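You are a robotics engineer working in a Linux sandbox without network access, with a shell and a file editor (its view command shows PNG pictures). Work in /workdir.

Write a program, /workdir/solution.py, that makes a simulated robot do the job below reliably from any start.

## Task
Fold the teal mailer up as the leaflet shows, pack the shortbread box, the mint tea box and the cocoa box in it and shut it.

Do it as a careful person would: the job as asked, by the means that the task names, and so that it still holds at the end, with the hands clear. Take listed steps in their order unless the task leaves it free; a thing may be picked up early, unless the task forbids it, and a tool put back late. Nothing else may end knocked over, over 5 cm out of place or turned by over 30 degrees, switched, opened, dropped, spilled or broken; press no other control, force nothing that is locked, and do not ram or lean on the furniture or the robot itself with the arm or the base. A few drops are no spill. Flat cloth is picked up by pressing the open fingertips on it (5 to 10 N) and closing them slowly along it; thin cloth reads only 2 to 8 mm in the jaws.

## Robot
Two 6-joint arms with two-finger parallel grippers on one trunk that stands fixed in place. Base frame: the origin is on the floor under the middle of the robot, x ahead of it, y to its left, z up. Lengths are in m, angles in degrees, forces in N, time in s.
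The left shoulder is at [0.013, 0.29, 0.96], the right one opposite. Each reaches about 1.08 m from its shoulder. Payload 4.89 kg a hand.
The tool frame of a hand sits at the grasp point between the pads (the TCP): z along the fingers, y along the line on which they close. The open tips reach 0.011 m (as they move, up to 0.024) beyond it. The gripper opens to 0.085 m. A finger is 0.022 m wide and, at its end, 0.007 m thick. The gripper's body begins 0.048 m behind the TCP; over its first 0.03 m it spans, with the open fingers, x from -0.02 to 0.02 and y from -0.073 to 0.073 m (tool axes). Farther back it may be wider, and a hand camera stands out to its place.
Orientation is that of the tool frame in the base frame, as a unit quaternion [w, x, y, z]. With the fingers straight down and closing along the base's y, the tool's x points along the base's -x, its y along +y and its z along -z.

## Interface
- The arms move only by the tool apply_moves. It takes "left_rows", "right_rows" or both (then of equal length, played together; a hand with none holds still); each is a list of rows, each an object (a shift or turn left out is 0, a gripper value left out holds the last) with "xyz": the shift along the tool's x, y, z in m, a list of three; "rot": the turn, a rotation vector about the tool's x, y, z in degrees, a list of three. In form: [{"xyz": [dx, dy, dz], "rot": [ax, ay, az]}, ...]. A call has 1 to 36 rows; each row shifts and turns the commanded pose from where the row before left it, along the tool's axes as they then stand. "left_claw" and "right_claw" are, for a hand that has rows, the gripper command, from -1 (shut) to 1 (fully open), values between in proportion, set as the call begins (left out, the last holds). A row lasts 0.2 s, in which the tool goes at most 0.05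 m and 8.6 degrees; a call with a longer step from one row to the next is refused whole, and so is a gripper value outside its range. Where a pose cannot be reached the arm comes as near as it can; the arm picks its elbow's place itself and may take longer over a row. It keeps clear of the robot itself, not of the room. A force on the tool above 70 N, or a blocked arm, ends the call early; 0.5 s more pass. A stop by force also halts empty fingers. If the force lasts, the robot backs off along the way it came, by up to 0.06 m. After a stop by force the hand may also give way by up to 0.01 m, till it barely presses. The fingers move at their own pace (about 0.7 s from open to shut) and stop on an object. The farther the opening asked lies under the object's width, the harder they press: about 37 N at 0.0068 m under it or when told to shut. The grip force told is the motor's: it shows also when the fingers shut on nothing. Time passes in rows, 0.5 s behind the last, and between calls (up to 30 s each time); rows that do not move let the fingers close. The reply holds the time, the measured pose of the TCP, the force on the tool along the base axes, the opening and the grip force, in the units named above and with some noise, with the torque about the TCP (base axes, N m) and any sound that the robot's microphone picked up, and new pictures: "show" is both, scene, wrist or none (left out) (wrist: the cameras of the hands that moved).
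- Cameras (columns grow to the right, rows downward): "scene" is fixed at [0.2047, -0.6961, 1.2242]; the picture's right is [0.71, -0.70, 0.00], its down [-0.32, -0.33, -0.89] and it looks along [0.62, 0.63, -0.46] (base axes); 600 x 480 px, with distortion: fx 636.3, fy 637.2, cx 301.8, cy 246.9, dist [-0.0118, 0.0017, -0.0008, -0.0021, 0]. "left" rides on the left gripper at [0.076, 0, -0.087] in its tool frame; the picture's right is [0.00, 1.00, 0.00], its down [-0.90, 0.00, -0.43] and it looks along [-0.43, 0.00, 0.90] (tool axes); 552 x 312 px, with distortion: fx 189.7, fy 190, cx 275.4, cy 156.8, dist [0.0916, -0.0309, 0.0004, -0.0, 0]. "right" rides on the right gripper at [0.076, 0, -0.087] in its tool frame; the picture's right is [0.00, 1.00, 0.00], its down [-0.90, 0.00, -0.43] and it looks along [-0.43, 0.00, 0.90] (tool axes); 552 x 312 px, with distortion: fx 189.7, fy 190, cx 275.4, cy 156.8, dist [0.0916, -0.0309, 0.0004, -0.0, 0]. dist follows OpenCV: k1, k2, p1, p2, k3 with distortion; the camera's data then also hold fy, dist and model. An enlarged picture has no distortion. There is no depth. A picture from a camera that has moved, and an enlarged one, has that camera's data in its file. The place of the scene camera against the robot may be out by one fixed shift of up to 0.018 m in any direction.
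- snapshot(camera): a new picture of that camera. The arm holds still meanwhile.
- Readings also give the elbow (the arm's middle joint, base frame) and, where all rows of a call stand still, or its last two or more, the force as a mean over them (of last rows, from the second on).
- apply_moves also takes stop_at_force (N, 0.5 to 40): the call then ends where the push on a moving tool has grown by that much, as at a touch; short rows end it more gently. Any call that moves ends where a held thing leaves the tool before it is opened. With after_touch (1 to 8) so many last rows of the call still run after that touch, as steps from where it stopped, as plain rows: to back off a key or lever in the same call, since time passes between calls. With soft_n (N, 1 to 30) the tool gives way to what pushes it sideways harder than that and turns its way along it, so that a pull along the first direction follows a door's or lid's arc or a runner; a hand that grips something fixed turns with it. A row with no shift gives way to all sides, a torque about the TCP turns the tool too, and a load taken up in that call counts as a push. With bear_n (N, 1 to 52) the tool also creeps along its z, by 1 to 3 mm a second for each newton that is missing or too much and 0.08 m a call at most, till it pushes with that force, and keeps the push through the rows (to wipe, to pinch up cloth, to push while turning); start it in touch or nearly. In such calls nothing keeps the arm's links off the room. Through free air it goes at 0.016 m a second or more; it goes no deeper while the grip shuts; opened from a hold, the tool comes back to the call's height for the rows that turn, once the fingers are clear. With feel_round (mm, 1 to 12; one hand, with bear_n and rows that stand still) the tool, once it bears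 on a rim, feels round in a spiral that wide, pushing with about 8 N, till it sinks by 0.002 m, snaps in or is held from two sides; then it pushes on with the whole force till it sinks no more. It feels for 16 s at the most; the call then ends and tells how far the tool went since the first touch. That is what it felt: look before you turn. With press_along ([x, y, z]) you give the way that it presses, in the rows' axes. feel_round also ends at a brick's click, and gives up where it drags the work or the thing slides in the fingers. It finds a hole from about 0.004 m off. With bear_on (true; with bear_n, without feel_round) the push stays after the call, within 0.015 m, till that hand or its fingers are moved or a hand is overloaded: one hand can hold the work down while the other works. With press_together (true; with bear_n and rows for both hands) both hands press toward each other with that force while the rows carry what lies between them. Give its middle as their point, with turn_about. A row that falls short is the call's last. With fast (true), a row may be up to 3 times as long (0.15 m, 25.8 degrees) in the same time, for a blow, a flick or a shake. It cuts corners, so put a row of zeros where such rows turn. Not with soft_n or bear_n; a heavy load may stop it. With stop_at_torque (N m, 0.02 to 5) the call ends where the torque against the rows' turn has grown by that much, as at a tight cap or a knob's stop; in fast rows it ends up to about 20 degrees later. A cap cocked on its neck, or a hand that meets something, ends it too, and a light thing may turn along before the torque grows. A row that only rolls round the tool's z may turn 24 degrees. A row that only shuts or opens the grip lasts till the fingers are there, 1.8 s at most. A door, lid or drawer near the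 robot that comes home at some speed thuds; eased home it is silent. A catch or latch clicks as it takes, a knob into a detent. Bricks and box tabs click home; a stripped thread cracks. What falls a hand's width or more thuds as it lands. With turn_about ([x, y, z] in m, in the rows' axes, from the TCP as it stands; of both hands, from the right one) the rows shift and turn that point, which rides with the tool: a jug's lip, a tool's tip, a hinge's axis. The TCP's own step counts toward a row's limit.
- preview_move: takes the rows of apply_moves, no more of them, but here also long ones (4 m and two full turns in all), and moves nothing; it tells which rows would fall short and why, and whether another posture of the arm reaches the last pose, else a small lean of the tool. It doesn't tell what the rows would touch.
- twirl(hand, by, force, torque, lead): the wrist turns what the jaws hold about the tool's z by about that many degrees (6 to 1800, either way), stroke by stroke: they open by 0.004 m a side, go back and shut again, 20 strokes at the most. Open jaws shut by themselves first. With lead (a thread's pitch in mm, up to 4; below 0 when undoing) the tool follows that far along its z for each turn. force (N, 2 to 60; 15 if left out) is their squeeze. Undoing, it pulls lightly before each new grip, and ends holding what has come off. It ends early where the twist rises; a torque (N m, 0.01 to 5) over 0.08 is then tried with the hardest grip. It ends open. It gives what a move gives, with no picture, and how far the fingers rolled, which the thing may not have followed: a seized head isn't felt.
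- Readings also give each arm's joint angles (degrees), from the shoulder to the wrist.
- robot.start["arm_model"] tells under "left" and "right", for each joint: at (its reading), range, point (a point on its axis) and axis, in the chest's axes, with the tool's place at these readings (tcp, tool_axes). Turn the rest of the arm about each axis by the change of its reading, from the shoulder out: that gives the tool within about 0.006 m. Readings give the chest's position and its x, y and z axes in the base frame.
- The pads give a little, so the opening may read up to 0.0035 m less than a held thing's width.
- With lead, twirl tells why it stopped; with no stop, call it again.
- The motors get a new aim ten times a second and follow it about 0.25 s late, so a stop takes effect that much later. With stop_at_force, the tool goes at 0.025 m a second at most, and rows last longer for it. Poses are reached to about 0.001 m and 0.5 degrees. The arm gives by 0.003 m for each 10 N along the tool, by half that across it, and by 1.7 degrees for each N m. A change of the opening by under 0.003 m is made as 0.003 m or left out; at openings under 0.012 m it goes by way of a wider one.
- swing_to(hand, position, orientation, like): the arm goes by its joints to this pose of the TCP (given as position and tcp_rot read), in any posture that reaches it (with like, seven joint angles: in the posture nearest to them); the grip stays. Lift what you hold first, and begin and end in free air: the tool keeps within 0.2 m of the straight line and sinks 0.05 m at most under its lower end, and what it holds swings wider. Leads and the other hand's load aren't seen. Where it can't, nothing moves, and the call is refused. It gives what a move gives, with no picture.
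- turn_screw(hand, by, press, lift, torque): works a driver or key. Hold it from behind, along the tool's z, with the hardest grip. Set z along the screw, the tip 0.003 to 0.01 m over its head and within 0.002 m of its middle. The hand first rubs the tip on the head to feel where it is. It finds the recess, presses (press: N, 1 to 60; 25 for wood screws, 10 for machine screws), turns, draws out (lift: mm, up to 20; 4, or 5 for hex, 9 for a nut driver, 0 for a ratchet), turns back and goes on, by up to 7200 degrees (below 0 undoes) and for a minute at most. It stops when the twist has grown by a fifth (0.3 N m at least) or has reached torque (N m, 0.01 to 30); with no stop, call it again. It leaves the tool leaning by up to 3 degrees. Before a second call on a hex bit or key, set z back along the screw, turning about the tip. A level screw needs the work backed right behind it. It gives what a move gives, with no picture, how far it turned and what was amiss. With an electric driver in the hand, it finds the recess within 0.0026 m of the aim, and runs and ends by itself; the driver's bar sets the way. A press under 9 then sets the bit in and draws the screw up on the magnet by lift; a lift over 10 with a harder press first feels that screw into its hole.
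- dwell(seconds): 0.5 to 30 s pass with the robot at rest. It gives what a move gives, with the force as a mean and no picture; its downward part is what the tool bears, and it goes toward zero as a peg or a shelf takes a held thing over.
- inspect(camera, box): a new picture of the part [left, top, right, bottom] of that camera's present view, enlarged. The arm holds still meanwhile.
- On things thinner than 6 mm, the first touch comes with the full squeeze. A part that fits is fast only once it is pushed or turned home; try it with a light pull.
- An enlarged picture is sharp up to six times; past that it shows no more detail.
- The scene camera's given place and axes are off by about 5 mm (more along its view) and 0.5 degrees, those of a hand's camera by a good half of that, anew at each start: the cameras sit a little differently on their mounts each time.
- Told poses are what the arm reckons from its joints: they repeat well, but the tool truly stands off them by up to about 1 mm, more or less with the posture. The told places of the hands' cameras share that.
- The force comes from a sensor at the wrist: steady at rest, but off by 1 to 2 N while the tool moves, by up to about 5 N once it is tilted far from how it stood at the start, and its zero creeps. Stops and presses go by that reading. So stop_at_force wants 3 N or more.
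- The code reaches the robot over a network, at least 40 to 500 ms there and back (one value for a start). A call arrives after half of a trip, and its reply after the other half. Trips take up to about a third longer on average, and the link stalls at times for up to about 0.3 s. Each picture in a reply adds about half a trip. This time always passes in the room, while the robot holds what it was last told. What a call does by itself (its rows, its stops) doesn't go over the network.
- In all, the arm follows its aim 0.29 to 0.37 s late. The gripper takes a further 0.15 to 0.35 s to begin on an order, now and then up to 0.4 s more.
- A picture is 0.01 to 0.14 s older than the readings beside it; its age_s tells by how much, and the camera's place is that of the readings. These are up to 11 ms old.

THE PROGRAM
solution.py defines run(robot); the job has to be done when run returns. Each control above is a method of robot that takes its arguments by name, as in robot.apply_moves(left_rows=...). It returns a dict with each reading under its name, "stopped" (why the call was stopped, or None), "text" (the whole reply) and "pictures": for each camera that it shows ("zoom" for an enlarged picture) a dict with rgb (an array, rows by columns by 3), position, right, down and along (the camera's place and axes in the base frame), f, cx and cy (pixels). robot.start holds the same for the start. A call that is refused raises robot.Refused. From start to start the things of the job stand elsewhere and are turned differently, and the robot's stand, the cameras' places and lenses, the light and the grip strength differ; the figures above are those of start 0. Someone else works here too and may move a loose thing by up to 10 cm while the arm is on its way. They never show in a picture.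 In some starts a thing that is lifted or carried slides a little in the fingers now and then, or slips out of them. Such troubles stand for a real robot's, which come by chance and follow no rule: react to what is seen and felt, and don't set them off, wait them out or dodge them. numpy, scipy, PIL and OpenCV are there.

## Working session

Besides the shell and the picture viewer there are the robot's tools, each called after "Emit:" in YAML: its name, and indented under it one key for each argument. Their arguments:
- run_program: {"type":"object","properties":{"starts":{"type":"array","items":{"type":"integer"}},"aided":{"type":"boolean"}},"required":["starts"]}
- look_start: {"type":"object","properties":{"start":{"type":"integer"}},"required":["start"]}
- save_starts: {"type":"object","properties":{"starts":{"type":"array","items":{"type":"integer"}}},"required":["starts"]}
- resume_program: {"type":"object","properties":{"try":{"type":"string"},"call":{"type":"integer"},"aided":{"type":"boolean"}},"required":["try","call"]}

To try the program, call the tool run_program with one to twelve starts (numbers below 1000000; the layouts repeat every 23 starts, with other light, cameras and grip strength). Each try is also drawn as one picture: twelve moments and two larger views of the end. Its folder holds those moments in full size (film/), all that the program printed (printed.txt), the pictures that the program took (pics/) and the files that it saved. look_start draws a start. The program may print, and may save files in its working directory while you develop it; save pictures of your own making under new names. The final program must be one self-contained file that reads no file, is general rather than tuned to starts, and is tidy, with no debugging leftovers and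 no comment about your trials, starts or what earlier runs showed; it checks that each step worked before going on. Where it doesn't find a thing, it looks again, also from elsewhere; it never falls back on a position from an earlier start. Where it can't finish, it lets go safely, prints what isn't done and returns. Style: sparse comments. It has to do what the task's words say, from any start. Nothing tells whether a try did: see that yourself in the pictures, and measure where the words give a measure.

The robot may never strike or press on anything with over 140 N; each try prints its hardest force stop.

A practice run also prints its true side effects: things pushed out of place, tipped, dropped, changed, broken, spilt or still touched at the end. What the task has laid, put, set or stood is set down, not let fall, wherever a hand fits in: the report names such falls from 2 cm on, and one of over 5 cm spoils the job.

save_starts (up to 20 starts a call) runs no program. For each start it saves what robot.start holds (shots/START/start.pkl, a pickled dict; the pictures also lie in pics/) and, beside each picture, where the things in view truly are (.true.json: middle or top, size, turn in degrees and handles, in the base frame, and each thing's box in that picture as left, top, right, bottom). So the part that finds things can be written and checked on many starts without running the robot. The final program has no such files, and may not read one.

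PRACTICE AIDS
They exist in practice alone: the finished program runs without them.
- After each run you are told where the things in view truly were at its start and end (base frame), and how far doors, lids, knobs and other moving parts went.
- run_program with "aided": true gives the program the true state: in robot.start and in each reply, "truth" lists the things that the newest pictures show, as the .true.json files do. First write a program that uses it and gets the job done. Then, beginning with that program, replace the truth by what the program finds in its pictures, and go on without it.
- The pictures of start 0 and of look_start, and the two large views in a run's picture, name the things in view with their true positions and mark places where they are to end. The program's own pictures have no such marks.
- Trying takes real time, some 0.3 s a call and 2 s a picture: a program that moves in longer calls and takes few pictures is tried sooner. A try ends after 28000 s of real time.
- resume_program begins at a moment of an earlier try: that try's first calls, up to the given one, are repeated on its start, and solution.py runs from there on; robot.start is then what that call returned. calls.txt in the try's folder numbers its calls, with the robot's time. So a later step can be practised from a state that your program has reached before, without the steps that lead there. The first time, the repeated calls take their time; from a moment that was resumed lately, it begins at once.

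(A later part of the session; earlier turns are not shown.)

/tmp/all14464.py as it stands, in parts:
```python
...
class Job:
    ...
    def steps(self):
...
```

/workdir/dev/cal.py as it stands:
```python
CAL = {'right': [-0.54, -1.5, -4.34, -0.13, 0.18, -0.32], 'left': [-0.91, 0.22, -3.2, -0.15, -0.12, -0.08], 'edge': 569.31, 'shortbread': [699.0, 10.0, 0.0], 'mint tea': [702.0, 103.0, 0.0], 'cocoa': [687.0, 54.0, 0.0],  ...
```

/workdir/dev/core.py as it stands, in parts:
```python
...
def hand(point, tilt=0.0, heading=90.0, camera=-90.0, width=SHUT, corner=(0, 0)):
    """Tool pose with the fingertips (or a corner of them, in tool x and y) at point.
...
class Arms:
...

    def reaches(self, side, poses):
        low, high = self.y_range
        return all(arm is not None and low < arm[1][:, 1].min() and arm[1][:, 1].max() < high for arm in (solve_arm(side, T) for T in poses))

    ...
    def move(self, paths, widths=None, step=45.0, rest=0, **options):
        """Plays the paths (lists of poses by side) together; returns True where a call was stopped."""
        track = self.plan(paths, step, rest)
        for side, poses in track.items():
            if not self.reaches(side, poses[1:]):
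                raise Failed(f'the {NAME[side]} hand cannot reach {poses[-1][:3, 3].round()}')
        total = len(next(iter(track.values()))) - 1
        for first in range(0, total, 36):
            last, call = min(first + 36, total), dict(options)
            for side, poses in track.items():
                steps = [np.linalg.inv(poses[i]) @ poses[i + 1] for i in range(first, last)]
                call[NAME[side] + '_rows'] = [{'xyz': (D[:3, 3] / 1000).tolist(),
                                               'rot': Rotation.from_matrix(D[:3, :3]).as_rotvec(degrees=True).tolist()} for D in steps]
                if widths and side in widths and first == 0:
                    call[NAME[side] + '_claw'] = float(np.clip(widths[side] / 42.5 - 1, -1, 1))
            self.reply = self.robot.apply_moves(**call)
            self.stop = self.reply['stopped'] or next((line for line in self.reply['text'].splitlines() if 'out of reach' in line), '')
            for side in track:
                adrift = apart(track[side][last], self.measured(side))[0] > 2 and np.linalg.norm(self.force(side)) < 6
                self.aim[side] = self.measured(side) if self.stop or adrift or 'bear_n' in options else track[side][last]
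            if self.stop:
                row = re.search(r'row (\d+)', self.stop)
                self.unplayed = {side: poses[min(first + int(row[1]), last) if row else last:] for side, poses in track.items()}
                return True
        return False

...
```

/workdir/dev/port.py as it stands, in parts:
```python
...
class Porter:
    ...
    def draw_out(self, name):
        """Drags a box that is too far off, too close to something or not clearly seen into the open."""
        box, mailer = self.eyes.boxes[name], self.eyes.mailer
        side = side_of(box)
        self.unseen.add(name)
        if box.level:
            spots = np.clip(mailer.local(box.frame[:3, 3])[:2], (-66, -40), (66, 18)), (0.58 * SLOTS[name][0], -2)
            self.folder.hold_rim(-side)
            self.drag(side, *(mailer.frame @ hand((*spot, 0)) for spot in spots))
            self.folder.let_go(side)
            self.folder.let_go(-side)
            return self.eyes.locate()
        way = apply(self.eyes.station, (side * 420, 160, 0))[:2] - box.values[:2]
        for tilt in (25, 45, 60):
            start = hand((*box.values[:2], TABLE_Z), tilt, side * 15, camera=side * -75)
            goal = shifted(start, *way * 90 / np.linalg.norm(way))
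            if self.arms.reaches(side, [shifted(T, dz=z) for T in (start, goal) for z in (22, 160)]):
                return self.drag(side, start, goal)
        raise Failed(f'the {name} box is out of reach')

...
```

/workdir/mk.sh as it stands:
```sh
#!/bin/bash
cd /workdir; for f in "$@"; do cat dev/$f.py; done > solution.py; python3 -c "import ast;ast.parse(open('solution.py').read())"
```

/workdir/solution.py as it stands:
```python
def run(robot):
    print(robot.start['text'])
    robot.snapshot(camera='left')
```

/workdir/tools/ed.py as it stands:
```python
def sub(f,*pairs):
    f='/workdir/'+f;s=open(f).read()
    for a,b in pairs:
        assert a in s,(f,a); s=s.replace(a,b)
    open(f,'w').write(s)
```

```bash
cd /workdir; python3 - <<'E'
import sys;sys.path.insert(0,'tools')
from ed import sub
sub('dev/core.py',("    def reaches(self, side, poses):\n        low, high = self.y_range\n","    def reaches(self, side, poses, slack=0):\n        low, high = np.add(self.y_range, (-slack, slack))\n"),
("            if not self.reaches(side, poses[1:]):","            if not self.reaches(side, poses[1:], slack=8):"))
sub('dev/port.py',("""        for tilt in (25, 45, 60):
            start = hand((*box.values[:2], TABLE_Z), tilt, side * 15, camera=side * -75)""","""        for tilt, heading in product((25, 45, 60), (15, -15)):
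            start = hand((*box.values[:2], TABLE_Z), tilt, side * heading, side * (heading - 90))"""))
E
for s in 1 3; do timeout 560 python3 tools/mc3.py 400 $s > /tmp/mc$s.txt 2>&1 & done; wait; cat /tmp/mc[13].txt; cat runs/070_start81/calls.txt | sed -n 24,34p | tr '\n' ';'; echo; tail -12 runs/070_start87/calls.txt | tr '\n' ';'; cat tools/cal.py
```

```text
Counter({('ok', 0): 385, ('ok', 1): 15}) [18, 21, 26, 27, 33, 33, 33, 33, 33, 35]
Counter({('ok', 0): 383, ('ok', 1): 17}) [17, 18, 21, 27, 28, 28, 28, 29, 30, 33]
24 39.9 s apply_moves;25 40.1 s snapshot;26 42.1 s apply_moves;27 43.4 s apply_moves;28 44.9 s apply_moves;29 45.0 s snapshot;30 48.5 s apply_moves;31 48.7 s snapshot;32 48.9 s snapshot;33 51.1 s apply_moves;34 51.2 s snapshot;
28 62.3 s apply_moves;29 63.8 s apply_moves;30 67.2 s apply_moves;31 67.8 s snapshot;32 71.9 s apply_moves;33 72.4 s snapshot;34 73.2 s snapshot;35 75.8 s apply_moves;36 76.3 s snapshot;37 77.0 s snapshot;38 80.5 s apply_moves;39 83.3 s apply_moves;import sys,re;sys.path[:0]=['/workdir/tools'];import lay,numpy as np
r=sys.argv[1];t=float(sys.argv[2]);S=[s for s in lay.shots(r) if s['t']<=t];C={s['name']:np.round(s['mount'],2).tolist() for s in S}
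C['edge']=float(re.search(r'survey.*, ([\d.]+)\]$',open(f'/workdir/runs/{r}/log.txt').read(),re.M).group(1))
for n in('shortbread','mint tea','cocoa'): b=S[-1]['truth'][n+' box'];C[n]=[b['centre'][0]*1e3,b['centre'][1]*1e3,b['yaw']]
C['mailer']={k:S[-1]['truth']['teal mailer'][k] for k in('centre','yaw')}
open('/workdir/dev/cal.py','w').write(f'CAL = {C}\n');print(C)
print([l.strip() for l in open(f'/workdir/runs/{r}/calls.txt') if abs(float(l.split()[1])-t)<2])
```

```bash
cd /workdir; cat > dev/t9.py <<'E'
def test(robot):
    job = Job(robot)
    for what, step in job.steps()[:2]: step()
E
./mk.sh core shape see eyes port fold shut job dbg t8 t9
```

```text
(no output)
```

Emit:
resume_program:
  try: "070_start81"
  call: 28
  aided: true

```text
start 81: the program ran to its end; ended at 185 s after 78 calls; force stops 0; side effects: none; picture: runs/072_start81/film.png
truly, at the start (base frame, m): teal mailer middle [0.75, -0.166, 0.741], turned -2.0 degrees; shortbread box middle [0.824, -0.379, 0.755], turned -123.0 degrees; teal mailer inside top [0.75, -0.162, 0.743], turned -2.0 degrees; mint tea box middle [0.946, 0.098, 0.758], turned 71.0 degrees; cocoa box middle [1.006, -0.364, 0.757], turned -66.0 degrees; teal mailer left front ear middle [0.63, -0.248, 0.741], turned to -0.0 degrees (shut 90.0, open 0.0); teal mailer front wall middle [0.746, -0.254, 0.741], turned to 0.0 degrees (shut 90.0, open 0.0); teal mailer left lid wing middle [0.653, 0.015, 0.741], turned to 0.0 degrees (shut 90.0, open 0.0); teal mailer left wall top middle [0.594, -0.159, 0.741], turned to -0.0 degrees (shut 90.0, open 0.0); teal mailer left inner wall middle [0.562, -0.158, 0.741], turned to -0.0 degrees (shut 90.0, open 0.0); teal mailer left outer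 wall middle [0.627, -0.161, 0.741], turned to -0.0 degrees (shut 90.0, open 0.0); teal mailer left back ear middle [0.637, -0.074, 0.741], turned to 0.0 degrees (shut 90.0, open 0.0); teal mailer tuck flap middle [0.761, 0.093, 0.741], turned to -0.0 degrees (shut 90.0, open 0.0); teal mailer lid middle [0.757, 0.01, 0.741], turned to -0.0 degrees (shut 90.0, open 0.0); teal mailer right front ear middle [0.862, -0.258, 0.741], turned to -0.0 degrees (shut 90.0, open 0.0); teal mailer back wall middle [0.753, -0.077, 0.741], turned to -0.0 degrees (shut 90.0, open 0.0)
truly, at the end (base frame, m): teal mailer middle [0.606, -0.039, 0.742], turned -90.0 degrees; shortbread box middle [0.824, -0.46, 0.755], turned -123.0 degrees; teal mailer inside top [0.61, -0.039, 0.743], turned -90.0 degrees; mint tea box middle [0.885, 0.379, 0.758], turned 72.0 degrees; cocoa box middle [0.884, -0.581, 0.757], turned -66.0 degrees; teal mailer left front ear middle [0.52, 0.077, 0.741], turned to -0.1 degrees (shut 90.0, open 0.0); teal mailer right front ear middle [0.519, -0.155, 0.741], turned to -1.5 degrees (shut 90.0, open 0.0); teal mailer right outer wall middle [0.606, -0.162, 0.742], turned to -0.0 degrees (shut 90.0, open 0.0); teal mailer left outer wall middle [0.607, 0.084, 0.742], turned to 0.0 degrees (shut 90.0, open 0.0); teal mailer right wall top middle [0.606, -0.195, 0.742], turned to 0.0 degrees (shut 90.0, open 0.0); teal mailer left wall top middle [0.607, 0.116, 0.742], turned to 0.0 degrees (shut 90.0, open 0.0); teal mailer right inner wall middle [0.606, -0.228, 0.742], turned to 0.0 degrees (shut 90.0, open 0.0); teal mailer left inner wall middle [0.607, 0.149, 0.742], turned to 0.0 degrees (shut 90.0, open 0.0); teal mailer front wall middle [0.518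, -0.039, 0.741], turned to -0.1 degrees (shut 90.0, open 0.0); teal mailer right back ear middle [0.693, -0.156, 0.742], turned to 0.0 degrees (shut 90.0, open 0.0); teal mailer left back ear middle [0.694, 0.076, 0.742], turned to 0.0 degrees (shut 90.0, open 0.0)
truly, parts that move: teal mailer left front ear turns from 90 (shut) to 0 (open) degrees: -0 at the start, -0.1 to -0 on the way, -0.1 at the end; teal mailer front wall turns from 90 (shut) to 0 (open) degrees: 0 at the start, -0.1 to 0 on the way, -0.1 at the end; teal mailer left lid wing turns from 90 (shut) to 0 (open) degrees: 0 at the start, 0 to 0 on the way, 0 at the end; teal mailer left wall top turns from 90 (shut) to 0 (open) degrees: -0 at the start, -0 to -0 on the way, 0 at the end; teal mailer left inner wall turns from 90 (shut) to 0 (open) degrees: -0 at the start, -0 to -0 on the way, 0 at the end; teal mailer left outer wall turns from 90 (shut) to 0 (open) degrees: -0 at the start, -0 to -0 on the way, 0 at the end; teal mailer left back ear turns from 90 (shut) to 0 (open) degrees: 0 at the start, 0 to 0 on the way, 0 at the end; teal mailer tuck flap turns from 90 (shut) to 0 (open) degrees: -0 at the start, -0 to -0 on the way, -0 at the end
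```

Emit:
resume_program:
  try: "070_start87"
  call: 30
  aided: true

```text
start 87: the program ran to its end; ended at 161 s after 39 calls; force stops 0; side effects: none; picture: runs/073_start87/film.png
truly, at the start (base frame, m): teal mailer middle [0.736, -0.064, 0.741], turned -65.0 degrees; shortbread box middle [1.001, -0.323, 0.755], turned 83.0 degrees; teal mailer inside top [0.74, -0.062, 0.743], turned -65.0 degrees; mint tea box middle [0.978, 0.243, 0.758], turned -76.0 degrees; cocoa box middle [0.828, -0.35, 0.757], turned 100.0 degrees; teal mailer left inner wall middle [0.657, 0.107, 0.741], turned to 0.0 degrees (shut 90.0, open 0.0); teal mailer left wall top middle [0.671, 0.078, 0.741], turned to 0.0 degrees (shut 90.0, open 0.0); teal mailer left outer wall middle [0.685, 0.048, 0.741], turned to -0.0 degrees (shut 90.0, open 0.0); teal mailer left back ear middle [0.767, 0.078, 0.741], turned to 0.0 degrees (shut 90.0, open 0.0); teal mailer left front ear middle [0.608, 0.005, 0.741], turned to -0.0 degrees (shut 90.0, open 0.0); teal mailer left lid wing middle [0.853, 0.104, 0.741], turned to 0.0 degrees (shut 90.0, open 0.0); teal mailer back wall middle [0.817, -0.027, 0.741], turned to -0.0 degrees (shut 90.0, open 0.0); teal mailer right front ear middle [0.705, -0.206, 0.741], turned to -0.0 degrees (shut 90.0, open 0.0); teal mailer lid middle [0.895, 0.01, 0.741], turned to -0.0 degrees (shut 90.0, open 0.0); teal mailer front wall middle [0.656, -0.101, 0.741], turned to 0.0 degrees (shut 90.0, open 0.0); teal mailer tuck flap middle [0.971, 0.045, 0.741], turned to -0.0 degrees (shut 90.0, open 0.0)
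truly, at the end (base frame, m): teal mailer middle [0.606, -0.043, 0.742], turned -90.0 degrees; shortbread box middle [0.684, -0.459, 0.755], turned 89.0 degrees; teal mailer inside top [0.61, -0.043, 0.743], turned -90.0 degrees; mint tea box middle [0.882, 0.379, 0.758], turned -76.0 degrees; cocoa box middle [0.823, -0.458, 0.757], turned 100.0 degrees; teal mailer right front ear middle [0.519, -0.16, 0.741], turned to 0.0 degrees (shut 90.0, open 0.0); teal mailer left front ear middle [0.519, 0.073, 0.742], turned to 0.7 degrees (shut 90.0, open 0.0); teal mailer left outer wall middle [0.606, 0.08, 0.742], turned to -0.0 degrees (shut 90.0, open 0.0); teal mailer right outer wall middle [0.606, -0.166, 0.742], turned to -0.0 degrees (shut 90.0, open 0.0); teal mailer left wall top middle [0.606, 0.113, 0.742], turned to 0.1 degrees (shut 90.0, open 0.0); teal mailer right wall top middle [0.607, -0.199, 0.742], turned to 0.0 degrees (shut 90.0, open 0.0); teal mailer left inner wall middle [0.606, 0.145, 0.742], turned to 0.0 degrees (shut 90.0, open 0.0); teal mailer right inner wall middle [0.607, -0.232, 0.742], turned to 0.0 degrees (shut 90.0, open 0.0); teal mailer front wall middle [0.518, -0.043, 0.741], turned to -0.0 degrees (shut 90.0, open 0.0); teal mailer left back ear middle [0.693, 0.073, 0.742], turned to 0.0 degrees (shut 90.0, open 0.0); teal mailer right back ear middle [0.694, -0.159, 0.742], turned to 0.0 degrees (shut 90.0, open 0.0)
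truly, parts that move: teal mailer left inner wall turns from 90 (shut) to 0 (open) degrees: 0 at the start, 0 to 0 on the way, 0 at the end; teal mailer left wall top turns from 90 (shut) to 0 (open) degrees: 0 at the start, 0 to 0.1 on the way, 0.1 at the end; teal mailer left outer wall turns from 90 (shut) to 0 (open) degrees: -0 at the start, -0 to -0 on the way, -0 at the end; teal mailer left back ear turns from 90 (shut) to 0 (open) degrees: 0 at the start, 0 to 0 on the way, 0 at the end; teal mailer left front ear turns from 90 (shut) to 0 (open) degrees: -0 at the start, -0.2 to 0.7 on the way, 0.7 at the end; teal mailer left lid wing turns from 90 (shut) to 0 (open) degrees: 0 at the start, 0 to 0 on the way, 0 at the end; teal mailer back wall turns from 90 (shut) to 0 (open) degrees: -0 at the start, -0.2 to -0 on the way, -0.1 at the end; teal mailer right front ear turns from 90 (shut) to 0 (open) degrees: -0 at the start, -0 to -0 on the way, 0 at the end
```

```bash
cd /workdir; for d in $(ls -d runs/* | sort -V | tail -2); do echo $d; cut -c1-130 $d/log.txt | grep -v " slid "; done
```

```text
runs/072_start81
  55.7 survey      [750.0, -165.6, -2.4] err [-0.0, 0.4, -0.4] 0.99 [0.0, 570.04]
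  55.7 shortbread  [823.1, -459.63, 58.16] h 30.0 q 0.95 err [-0.9, 0.4, 1.2]
  75.6 mint tea    [996.0, 32.0, 0.0] h 36.0 q None err [-8.0, -7.0, -72.0]
  75.6 cocoa       [1006.92, -364.5, 113.14] h 34.0 q 0.96 err [0.9, -0.5, -0.9]
  84.5 touched     38.93 [1.5, -1.0, 1.3]
  92.2 dragged     38.73 [3.3, -3.8, 9.4]
 100.3 mint tea    [955.93, 113.33, 71.18] h 36.0 q 0.98 err [-0.1, -0.7, -0.8]
 103.4 mint tea    [955.34, 113.78, 71.5] h 36.0 q 0.98 err [-0.7, -0.2, -0.5]
 109.3 gripped     74.5 8.0 0.6 -0.39
 113.7 carried     74.5 8.4 [0.2, -0.4, -0.1] None
 116.2 set down    0.86 74.5 8.1
 122.0 cocoa       [1006.77, -363.37, 113.74] h 34.0 q 1.0 err [0.8, 0.6, -0.3]
 128.3 gripped     59.7 8.1 0.67 -0.1
 132.5 carried     59.7 8.7 [0.5, 0.3, -0.5] None
 135.1 set down    0.93 59.7 7.8
 138.2 cage        43.5 43
 145.2 felt        {1: -0.5, -1: -0.1} [-0.8, 0.3, 3.3] [-1.9, 1.1, 5.5]
 172.3 locate      [612.6, -41.5, -88.0] err [-0.4, -0.5, 0.0] 0.99
 172.3 cage        2.75 2
 178.7 felt        {1: -0.6, -1: -2.5} [-1.8, -0.1, 5.6] [0.2, -0.1, 0.1]
 184.7 locate      [606.0, -39.8, -90.3] err [-0.0, -0.8, -0.3] 0.98
DONE
runs/073_start87
  81.3 survey      [736.9, -64.8, -65.2] err [0.9, -0.8, -0.2] 0.99 [-0.0, 569.83]
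  81.3 shortbread  [1084.44, -288.76, 88.56] h 30.0 q 0.9 err [-0.6, 0.2, -0.4]
  81.3 mint tea    [880.97, 377.64, 103.72] h 36.0 q 0.94 err [-1.0, -1.4, -0.3]
  81.3 cocoa       [824.84, -459.97, 99.37] h 34.0 q 0.99 err [1.8, -2.0, -0.6]
  91.7 touched     33.23 [1.7, -1.8, 1.5]
  99.6 dragged     33.03 [4.0, 0.4, 8.5]
 109.9 shortbread  [1005.05, -333.03, 88.51] h 30.0 q 0.92 err [-0.9, -1.0, -0.5]
 114.5 shortbread  [1005.27, -333.95, 88.83] h 30.0 q 0.95 err [-0.7, -1.9, -0.2]
 121.9 gripped     79.2 7.8 0.83 -1.2
 128.5 carried     79.2 8.2 [-0.2, -0.2, 0.2] None
 131.3 set down    -0.09 79.2 8.2
 135.1 cage        22.75 22
 142.2 felt        {1: 0.4, -1: -0.2} [-1.9, -0.4, 4.5] [-1.0, 0.1, 4.8]
 159.6 locate      [606.3, -44.2, -89.7] err [0.3, -1.2, 0.3] 0.98
DONE
```

```bash
cd /workdir && ls && ls runs | tail -20 && cat mk.sh final.py && wc -l dev/*.py
```

```text
dev
final.py
last.sh
mk.sh
old
pics
runs
shots
solution.py
start0
sur
tools
v
069_start33
069_start50
069_start55
069_start59
069_start60
069_start63
069_start8
070_start50
070_start60
070_start69
070_start70
070_start73
070_start75
070_start81
070_start82
070_start85
070_start87
071_start60
072_start81
073_start87
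#!/bin/bash
cd /workdir; for f in "$@"; do cat dev/$f.py; done > solution.py; python3 -c "import ast;ast.parse(open('solution.py').read())"
"""builds the clean solution.py from dev/"""
import re,ast
s=''.join(open(f'/workdir/dev/{f}.py').read() for f in 'core shape see eyes port fold shut job'.split())
s=s.replace("except Failed as problem:\n            self.eyes.note('PROBLEM', problem)","except Failed:")
s=''.join(l for l in s.splitlines(True) if not re.match(r'\s*(self\.(eyes\.)?note\(|box\.quality =|slippage\.match =)',l))
s=re.sub(r'\n{4,}','\n\n\n',s); s=re.sub(r'\n{3,}(    (# -|def ))',r'\n\n\1',s)
s=re.sub(r'\n{2,}(# -{10,} [a-z ]+)\n{2,}',r'\n\n\n\1\n\n',s)
ast.parse(s); assert 'note' not in s; open('/workdir/solution.py','w').write(s); print(len(s.splitlines()),'lines')
    1 dev/cal.py
  225 dev/core.py
  100 dev/dbg.py
   20 dev/drop.py
  123 dev/eyes.py
  197 dev/fold.py
  179 dev/job.py
  349 dev/port.py
  229 dev/see.py
  122 dev/shape.py
  102 dev/shut.py
   11 dev/t1.py
    2 dev/t10.py
   11 dev/t11.py
    8 dev/t2.py
   15 dev/t3.py
    5 dev/t4.py
   33 dev/t5.py
   22 dev/t6.py
    7 dev/t7.py
    9 dev/t8.py
    3 dev/t9.py
    1 dev/where.py
 1774 total
```

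```bash
cd /workdir && python3 final.py && sed -n 1,480p solution.py
```

```text
1459 lines
"""Folds the teal mailer at the table's edge, packs the three boxes and shuts it.

Lengths are in mm, angles in degrees. The mailer's frame has X to the right, Y toward the lid and Z up.
A side is +1 (right) or -1 (left); moves are written for the right side and mirrored.
"""
import re
from contextlib import suppress
from itertools import product

import cv2
import numpy as np
from scipy.optimize import least_squares
from scipy.spatial.distance import cdist
from scipy.spatial.transform import Rotation

RIGHT, LEFT = 1, -1
NAME = {RIGHT: 'right', LEFT: 'left'}
X, Y, Z = np.eye(3)
SHUT, OPEN = 0.0, 85.0


class Failed(Exception):
    pass


# ---------------------------------------------------------------- geometry

def sin(a):
    return np.sin(np.radians(a))


def cos(a):
    return np.cos(np.radians(a))


def wrap(a, period=360):
    return (a + period / 2) % period - period / 2


def turn(axis, angle):
    return Rotation.from_rotvec(np.asarray(axis, float) * np.radians(angle)).as_matrix()


def pose(p, R=np.eye(3)):
    T = np.eye(4)
    T[:3, :3], T[:3, 3] = R, p
    return T


def flat_pose(x, y, yaw, z=0.0):
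    return pose((x, y, z), turn(Z, yaw))


def yaw_of(T):
    return np.degrees(np.arctan2(T[1, 0], T[0, 0]))


def apply(T, points):
    return np.asarray(points, float) @ T[:3, :3].T + T[:3, 3]


def shifted(T, dx=0.0, dy=0.0, dz=0.0):
    return pose(T[:3, 3] + (dx, dy, dz), T[:3, :3])


def withdrawn(T, by):
    return T @ pose((0, 0, -by))


def blend(A, B, t):
    spin = Rotation.from_matrix(A[:3, :3].T @ B[:3, :3]).as_rotvec()
    return pose(A[:3, 3] + (B[:3, 3] - A[:3, 3]) * t, A[:3, :3] @ Rotation.from_rotvec(spin * t).as_matrix())


def apart(A, B):
    return np.linalg.norm(A[:3, 3] - B[:3, 3]), np.degrees(Rotation.from_matrix(A[:3, :3].T @ B[:3, :3]).magnitude())


def tip_reach(width):
    return np.interp(width, [0, 22, 45, 66, 85], [24, 23.5, 21.5, 17, 11])


def hand(point, tilt=0.0, heading=90.0, camera=-90.0, width=SHUT, corner=(0, 0)):
    """Tool pose with the fingertips (or a corner of them, in tool x and y) at point.

    The fingers point down with the camera toward the azimuth `camera`, then tilt to point toward `heading`.
    """
    R = turn((sin(heading), -cos(heading), 0), tilt) @ turn(Z, camera) @ np.diag([1.0, -1, -1])
    return pose(np.asarray(point, float) - R @ (*corner, tip_reach(width)), R)


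def mirrored(T, side):
    return np.diag([side, 1.0, 1, 1]) @ T @ np.diag([1.0, side, 1, 1])


# ---------------------------------------------------------------- arms

JOINT_LOW = np.array([-170, -95, 12, -64, 8, -172])
JOINT_HIGH = np.array([170, 110, 160, 270, 170, 172])


def solve_arm(side, T):
    """Joint angles and the points from shoulder to wrist, or None where the pose is out of reach."""
    flip = np.diag([1.0, side, 1])
    R, shoulder = flip @ T[:3, :3] @ flip, np.array([60.0, -420, 960])
    wrist = flip @ T[:3, 3] - 242 * R[:, 2] - shoulder
    q1 = np.degrees(np.arctan2(wrist[1], wrist[0]) - np.arcsin(min(1, 134 / np.hypot(*wrist[:2]))))
    A = turn(Z, q1)
    along, wrist = A.T @ R[:, 2], A.T @ wrist
    q5 = np.degrees(np.arccos(np.clip(along[1], -1, 1)))
    pitch = np.degrees(np.arctan2(-along[0], -along[2]))
    fore = wrist - 100 * np.array([cos(pitch), 0, -sin(pitch)])
    bend = (fore[0] ** 2 + fore[2] ** 2 - 425 ** 2 - 392 ** 2) / (2 * 425 * 392)
    if abs(bend) > 1:
        return None
    q3 = np.degrees(np.arccos(bend))
    q2 = np.degrees(np.arctan2(fore[0], fore[2]) - np.arctan2(392 * sin(q3), 425 + 392 * cos(q3)))
    across = (A @ turn(Y, pitch) @ turn(-X, q5)).T @ R[:, 0]
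    q = np.array([q1, q2, q3, (q2 + q3 - pitch + 76) % 360 - 76, q5, np.degrees(np.arctan2(across[2], -across[0]))])
    if (q < JOINT_LOW).any() or (q > JOINT_HIGH).any():
        return None
    points = np.array([(425 * sin(q2), 7, 425 * cos(q2)), (fore[0], 7, fore[2]), fore, wrist])
    return q, (points @ A.T + shoulder) @ flip


def arm_gap(right, left):
    """Least distance between the middle lines of the two arms, from the elbows to the fingertips."""
    chains = [np.vstack([solve_arm(side, T)[1], T[:3, 3]]) for side, T in ((RIGHT, right), (LEFT, left))]
    return cdist(*(np.linspace(chain[:-1], chain[1:], 10).reshape(-1, 3) for chain in chains)).min()


def between(A, B, step=45.0):
    count = max(1, int(np.ceil(max(np.divide(apart(A, B), (step, 8.2))))))
    return [blend(A, B, (k + 1) / count) for k in range(count)]


class Arms:
    def __init__(self, robot):
        self.robot = robot
        self.reply = robot.start
        self.aim = {side: self.measured(side) for side in NAME}
        self.y_range = (-np.inf, np.inf)
        self.stop, self.unplayed = '', {}

    def read(self, side, what):
        return np.asarray(self.reply[f'{NAME[side]}_{what}'], float)

    def measured(self, side):
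        return pose(self.read(side, 'position') * 1000, Rotation.from_quat(np.roll(self.read(side, 'tcp_rot'), -1)).as_matrix())

    def width(self, side):
        return float(self.read(side, 'grip_width')) * 1000

    def force(self, side):
        return self.read(side, 'ft_force')

    def holds(self, side):
        return self.read(side, 'grasp_force') > 1.2

    def reaches(self, side, poses, slack=0):
        low, high = np.add(self.y_range, (-slack, slack))
        return all(arm is not None and low < arm[1][:, 1].min() and arm[1][:, 1].max() < high for arm in (solve_arm(side, T) for T in poses))

    def plan(self, paths, step, rest):
        track = {side: [self.aim[side]] for side in paths}
        for i in range(max(map(len, paths.values()))):
            legs = {side: (track[side][-1], path[min(i, len(path) - 1)]) for side, path in paths.items()}
            count = max(1, *(int(np.ceil(max(np.divide(apart(*leg), (step, 8.2))) - 1e-6)) for leg in legs.values()))
            for side, leg in legs.items():
                track[side] += [blend(*leg, (k + 1) / count) for k in range(count)]
        return {side: poses + poses[-1:] * rest for side, poses in track.items()}

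    def move(self, paths, widths=None, step=45.0, rest=0, **options):
        """Plays the paths (lists of poses by side) together; returns True where a call was stopped."""
        track = self.plan(paths, step, rest)
        for side, poses in track.items():
            if not self.reaches(side, poses[1:], slack=8):
                raise Failed(f'the {NAME[side]} hand cannot reach {poses[-1][:3, 3].round()}')
        total = len(next(iter(track.values()))) - 1
        for first in range(0, total, 36):
            last, call = min(first + 36, total), dict(options)
            for side, poses in track.items():
                steps = [np.linalg.inv(poses[i]) @ poses[i + 1] for i in range(first, last)]
                call[NAME[side] + '_rows'] = [{'xyz': (D[:3, 3] / 1000).tolist(),
                                               'rot': Rotation.from_matrix(D[:3, :3]).as_rotvec(degrees=True).tolist()} for D in steps]
                if widths and side in widths and first == 0:
                    call[NAME[side] + '_claw'] = float(np.clip(widths[side] / 42.5 - 1, -1, 1))
            self.reply = self.robot.apply_moves(**call)
            self.stop = self.reply['stopped'] or next((line for line in self.reply['text'].splitlines() if 'out of reach' in line), '')
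            for side in track:
                adrift = apart(track[side][last], self.measured(side))[0] > 2 and np.linalg.norm(self.force(side)) < 6
                self.aim[side] = self.measured(side) if self.stop or adrift or 'bear_n' in options else track[side][last]
            if self.stop:
                row = re.search(r'row (\d+)', self.stop)
                self.unplayed = {side: poses[min(first + int(row[1]), last) if row else last:] for side, poses in track.items()}
                return True
        return False

    def go(self, paths, widths=None, **options):
        """A move that has to be completed. Card that slips off a finger stops a call as a lost load would, so it goes on then."""
        for _ in range(10):
            if not self.move(paths, widths, **options):
                return
            if 'held thing' not in self.stop:
                break
            paths, widths = self.unplayed, None
        raise Failed(self.stop)

    def grip(self, side, width):
        self.move({side: [self.aim[side]]}, {side: width}, rest=2)

    def pressing(self, side, force):
        return dict(bear_n=force, press_along=(self.aim[side][:3, :3].T @ -Z).tolist())

    def bear(self, side, force):
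        """Presses straight down and keeps pressing while the other hand works."""
        for _ in range(3):
            self.move({side: [self.aim[side]]}, rest=4, bear_on=True, **self.pressing(side, force))
            if self.force(side)[2] > force / 2:
                return
        raise Failed(f'the {NAME[side]} hand could not hold the mailer down')

    def dwell(self, seconds):
        self.reply = self.robot.dwell(seconds=seconds)


# ---------------------------------------------------------------- shapes

TABLE_Z, CARD = 740.0, 3.0
WALL_Y, SIDE_X, TOP_X, EAR_X, WING_X = 58.9, 93.2, 152.2, 89.8, 82.0
LID_Z, LID_LENGTH, RIM_Z = 60.5, 114.3, 62.0
INSIDE, OUTSIDE = np.array([84.8, 57.4]), np.array([94.7, 60.4])
FRONT, BACK = -1, 1
BOXES = {'shortbread': (80, 45, 30), 'mint tea': (75, 45, 36), 'cocoa': (60, 42, 34)}


def rectangle(left, right, near, far):
    return [(left, near), (right, near), (right, far), (left, far)]


def outline(corners, spacing=5.0):
    corners = np.c_[corners, np.zeros(len(corners))]
    return np.vstack([a + np.outer((np.arange(count) + 0.5) / count, b - a) for a, b in zip(corners, np.roll(corners, -1, 0))
                      for count in [int(np.linalg.norm(b - a) / spacing) + 1]])


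def blank_panels():
    """Parent, a point on the crease, crease axis and corners of each panel of the flat blank."""
    flap = [(77.5, 232.2), (77.5, 263), (75.8, 271.4), (71, 278.5), (63.9, 283.3), (55.5, 285)]
    ear = [(90, 61.5), (142, 61.5), (145, 65), (145, 100), (120, 113.5), (90, 116)]
    wing = [(82, 226.5), (132, 208), (132, 169), (123, 153), (115, 141), (108, 134), (97, 125.5), (90, 123), (82, 121.5)]
    panels = {'floor': (None, (0, 0), X, rectangle(-SIDE_X, SIDE_X, -WALL_Y, WALL_Y)),
              'front': ('floor', (0, -WALL_Y), -X, rectangle(-90, 90, -117.3, -WALL_Y)),
              'back': ('floor', (0, WALL_Y), X, rectangle(-90, 90, WALL_Y, 117.9)),
              'lid': ('back', (0, 117.9), X, rectangle(-82.5, 82.5, 117.9, 232.2)),
              'flap': ('lid', (0, 232.2), X, flap + [(-x, y) for x, y in flap[::-1]])}
    for side in NAME:
        for name, parent, crease, corners in (
                (('ear', side, FRONT), 'front', EAR_X, np.multiply(ear, (1, -1))), (('ear', side, BACK), 'back', EAR_X, ear),
                (('wing', side), 'lid', WING_X, wing),
                (('outer', side), 'floor', SIDE_X, rectangle(SIDE_X, TOP_X, -60.3, 60.3)),
                (('top', side), ('outer', side), TOP_X, rectangle(TOP_X, 159.1, -56, 56)),
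                (('inner', side), ('top', side), 159.1, [(159.1, -56), (217, -53), (217, 53), (159.1, 56)])):
            panels[name] = (parent, (side * crease, 0), -side * Y, np.multiply(corners, (side, 1)))
    return panels


PANELS = blank_panels()
OUTLINES = {name: outline(panel[3]) for name, panel in PANELS.items()}
BLANK = np.vstack(list(OUTLINES.values()))


class Shape:
    """Flat faces on the table, of which the first so many show clearly. The values are x, y, yaw and any crease angles."""
    half_thickness, clear, level = 0.0, None, 0.0

    @property
    def frame(self):
        return flat_pose(*self.values[:3], TABLE_Z + self.level)

    def faces(self, eye):
        """Outline of each face in the base frame, on the side that is turned to the eye."""
        return [apply(T, points) + T[:3, 2] * self.half_thickness * np.sign(T[:3, 2] @ (eye - T[:3, 3])) for T, points in self.placed()]


class Mailer(Shape):
    colour, half_thickness = 'teal', CARD / 2

    def __init__(self, x, y, yaw):
        self.values, self.creases = np.array([x, y, yaw], float), []

    def angle(self, name):
        return self.values[3 + self.creases.index(name)] if name in self.creases else 0.0

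    def expect(self, name, angle):
        if name not in self.creases:
            self.creases.append(name)
            self.values = np.append(self.values, 0.0)
        self.values[3 + self.creases.index(name)] = angle

    def lean(self):
        return 90 - self.angle('back') - self.angle('lid')

    def local(self, points):
        return apply(np.linalg.inv(self.frame), points)

    def surrounds(self, x, y):
        return ('outer', RIGHT) in self.creases and (np.abs(self.local((x, y, 0))[:2]) < INSIDE).all()

    def clearance(self, points, inside):
        """How far points that reach into the folded tray, or down beside it, stay from its walls, wings and open lid."""
        if ('outer', RIGHT) not in self.creases:
            return np.inf
        x, y, z = self.local(points).T
        plan, behind = np.abs([x, y]).T, y - WALL_Y - np.maximum(z - LID_Z, 0) * np.tan(np.radians(self.lean()))
        walls = np.maximum((INSIDE - plan).min(1) if inside else (plan - OUTSIDE).max(1), z - RIM_Z)
        lid = np.max([abs(x) - 86, z - 220, behind - 5, np.minimum(-behind - 2, np.maximum(74 - abs(x), 27 - y))], 0)
        return min(walls.min(), lid.min())

    def placed(self):
        poses = {None: shifted(self.frame, dz=CARD / 2)}
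        for name, (parent, crease, axis, _) in PANELS.items():
            poses[name] = poses[parent]
            if name in self.creases:
                R, point = turn(axis, self.angle(name)), np.array([*crease, 0])
                poses[name] = poses[parent] @ pose(point - R @ point, R)
        return [(poses[name], OUTLINES[name]) for name in PANELS]


class Box(Shape):
    clear = 1

    def __init__(self, name, size, x, y, yaw=0.0, level=0.0, sure=True):
        self.colour, self.size, self.values = name, np.array(size, float), np.array([x, y, yaw], float)
        self.level, self.sure, self.sides = level, sure, []
        for axis in range(3):
            R = np.roll(np.eye(3), axis, 0)
            a, b, c = R.T @ self.size / 2
            self.sides += [(pose(R[:, 2] * c * end + Z * size[2] / 2, R), outline(rectangle(-a, a, -b, b), 3)) for end in (1, -1)]

    def placed(self):
        frame = self.frame
        return [(frame @ T, points) for T, points in self.sides]

    def footprint(self):
        return apply(*self.placed()[0])[:, :2]


# ---------------------------------------------------------------- seeing

CELL = 4.0
GRID = np.stack(np.meshgrid(np.arange(280, 1320, CELL), np.arange(-780, 620, CELL), indexing='ij'), -1)
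OPEN_FINGER = np.array([(0, 165), (270, 165), (215, 80), (135, 48), (92, 14), (56, 14), (56, 60), (70, 112), (60, 122), (0, 122)])
MOUNT_SPREAD = np.array([3, 3, 3, 0.35, 0.35, 0.35])


def cell_of(points):
    return (np.asarray(points)[..., :2] - GRID[0, 0]) / CELL


def lookup(image, uv):
    uv = np.nan_to_num(uv, nan=-9).astype(np.float32)
    return cv2.remap(image.astype(np.float32), uv.reshape(len(uv), -1, 2), None, cv2.INTER_LINEAR).reshape(uv.shape[:-1])


def filled(size, polygons):
    image = np.zeros(size, np.uint8)
    for polygon in polygons:
        polygon = polygon[np.isfinite(polygon).all(1)]
        if len(polygon) > 2:
            cv2.fillPoly(image, [np.round(np.clip(polygon, -5000, 5000) * 16).astype(np.int32)], 1, shift=4)
    return image


class View:
    """A hand camera's picture. The mount is that camera's offset from its told pose, shared by all its pictures."""

    def __init__(self, picture, mount, width=OPEN):
        self.lens, self.mount = picture, mount
        self.told = pose(np.asarray(picture['position']) * 1000, np.column_stack([picture[axis] for axis in ('right', 'down', 'along')]))
        self.rgb = np.asarray(picture['rgb'], np.float32)
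        hue, saturation, value = cv2.split(cv2.cvtColor(self.rgb / 255, cv2.COLOR_RGB2HSV))

        def hues(middle, spread, least=0.28, darkest=0.2):
            return (np.abs(wrap(hue - middle)) < spread) & (saturation > least) & (value > darkest)

        fingers = OPEN_FINGER, OPEN_FINGER - (0.62 * (OPEN - width), 0)
        self.seen = filled(hue.shape, [finger * (side, 1) + (picture['cx'], picture['cy']) for side in NAME for finger in fingers]) == 0
        self.seen[:2] = self.seen[-2:] = self.seen[:, :2] = self.seen[:, -2:] = False
        self.mask = {'teal': hues(175, 32, darkest=0.11), 'wood': hues(36, 17), 'shortbread': hues(0, 13, 0.4),
                     'mint tea': hues(103, 38, 0.3), 'cocoa': hues(295, 42, 0.22, 0.15)}
        self.background = self.mask['wood'] | hues(175, 32, darkest=0) | (value < 0.1)
        self.greenness = self.rgb @ np.float32([-0.57, 1, -0.43]) / 50

    def camera(self):
        return self.told @ pose(self.mount[:3], turn(self.mount[3:], 1))

    def project(self, points):
        local = apply(np.linalg.inv(self.camera()), points)
        x, y = np.moveaxis(local[..., :2] / np.where(local[..., 2:] > 10, local[..., 2:], np.nan), -1, 0)
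        k1, k2, p1, p2, k3 = self.lens.get('dist', np.zeros(5))
        r2 = np.minimum(x * x + y * y, 3.2)
        scale = 1 + k1 * r2 + k2 * r2 ** 2 + k3 * r2 ** 3
        return np.stack([self.lens['cx'] + self.lens['f'] * (x * scale + 2 * p1 * x * y + p2 * (r2 + 2 * x * x)),
                         self.lens['cy'] + self.lens.get('fy', self.lens['f']) * (y * scale + 2 * p2 * x * y + p1 * (r2 + 2 * y * y))], -1)

    def overhead(self, image, height=0.0):
        """The image laid out on the grid, as if everything in it were at that height."""
        return lookup(image * self.seen, self.project(np.dstack([GRID, np.full(GRID.shape[:2], TABLE_Z + height)])))

    def detail(self):
        level = np.log(self.rgb[..., 1] + 20)
        return cv2.GaussianBlur(level, (0, 0), 1) - cv2.GaussianBlur(level, (0, 0), 6)

    def solid(self, colour):
        return self.mask[colour] if colour not in BOXES else ~self.background

    def edges(self, shape, reach):
        """Pairs outline points on the shape's silhouette with the nearby edge: indices, edge points, normals, number tried."""
        drawn = [self.project(face) for face in shape.faces(self.told[:3, 3])]
        uv = np.vstack(drawn[:shape.clear])
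        tangent = np.vstack([np.roll(face, -1, 0) - np.roll(face, 1, 0) for face in drawn[:shape.clear]])
        normal = tangent[:, ::-1] * (1, -1) / (np.linalg.norm(tangent, axis=1, keepdims=True) + 1e-9)
        body = filled(self.seen.shape, drawn)
        ahead, behind = (lookup(body, uv + normal * d) for d in (2, -2))
        normal *= np.sign(behind - ahead)[:, None]
        steps = np.arange(-reach - 2, reach + 2.1, 0.5)
        lines = uv[:, None] + normal[:, None] * steps[:, None]
        tried = np.flatnonzero((np.abs(behind - ahead) > 0.9) & (lookup(self.seen, lines).min(1) > 0.9))
        if not len(tried):
            return tried, uv[tried], normal[tried], 0
        solid = lookup(self.solid(shape.colour), lines[tried])
        level = lookup(self.greenness, lines[tried]) if shape.colour == 'teal' else solid
        drop = (level[:, 2:-6] - level[:, 6:-2]) * (solid[:, :-8] > 0.5) * (solid[:, 8:] < 0.5)
        best = np.argmax(drop / (1 + (steps[4:-4] / reach) ** 2), 1)
        near = best[:, None] + np.arange(8)
        slope = np.maximum(np.take_along_axis(level[:, :-1] - level[:, 1:], near, 1), 0) ** 2
        offset = (slope * (steps[near] + 0.25)).sum(1) / (slope.sum(1) + 1e-9)
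        found = drop.max(1) > 0.2
        index = tried[found]
        return index, uv[index] + normal[index] * offset[found, None], normal[index], len(tried)


def search(shape, views, yaws, span):
    """Moves the shape to where its shadows from the cameras cover most of its colour and least of the background."""
    evidence = [view.overhead(np.where(view.mask[shape.colour], 1.0, np.where(view.solid(shape.colour), 0.5, -0.7))) for view in views]
    border, best, start = int(span / CELL), (-np.inf,), shape.values[:3].copy()
    for yaw in yaws:
        shape.values[2], score = start[2] + yaw, 0
        for view, image in zip(views, evidence):
            eye = view.camera()[:3, 3]
            cast = [cell_of(eye + (face - eye) * (eye[2] - TABLE_Z) / np.maximum(eye[2] - face[:, 2:], 20))[:, ::-1] for face in shape.faces(eye)]
            shadow = filled(image.shape, cast) + 2 * filled(image.shape, cast[:shape.clear])
            left, top, width, height = cv2.boundingRect(shadow)
            if width:
                window = np.pad(image, border)[top:top + height + 2 * border, left:left + width + 2 * border]
                score = score + cv2.matchTemplate(window, shadow[top:top + height, left:left + width].astype(np.float32), cv2.TM_CCORR)
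        if np.ndim(score) and score.max() > best[0]:
            best = (score.max(), *((np.array(np.unravel_index(score.argmax(), score.shape)) - border) * CELL), yaw)
    shape.values[:3] = start + (best[1:] or 0)


def fit(shape, views, mounts=(), reaches=(7, 4, 2.5, 2)):
    """Fits the shape, and any camera mounts given, to the edges seen. Returns the share of its outline that matches."""
    count = len(shape.values)
    prior = np.r_[shape.values, np.zeros(6 * len(mounts))]
    spread = np.r_[20, 20, 10, np.full(count - 3, 4.0), np.tile(MOUNT_SPREAD / 3, len(mounts))]

    def errors(values):
        shape.values = values[:count].copy()
        for mount, part in zip(mounts, values[count:].reshape(-1, 6)):
            mount[:] = part
        misses = [((view.project(np.vstack(shape.faces(view.told[:3, 3]))[index]) - points) * normals).sum(1)
                  for view, (index, points, normals, _) in zip(views, pairs)]
        return np.nan_to_num(np.concatenate(misses))

    values = np.concatenate([shape.values, *mounts])
    for reach in reaches:
        pairs = [view.edges(shape, reach) for view in views]
        for _ in range(3):
```

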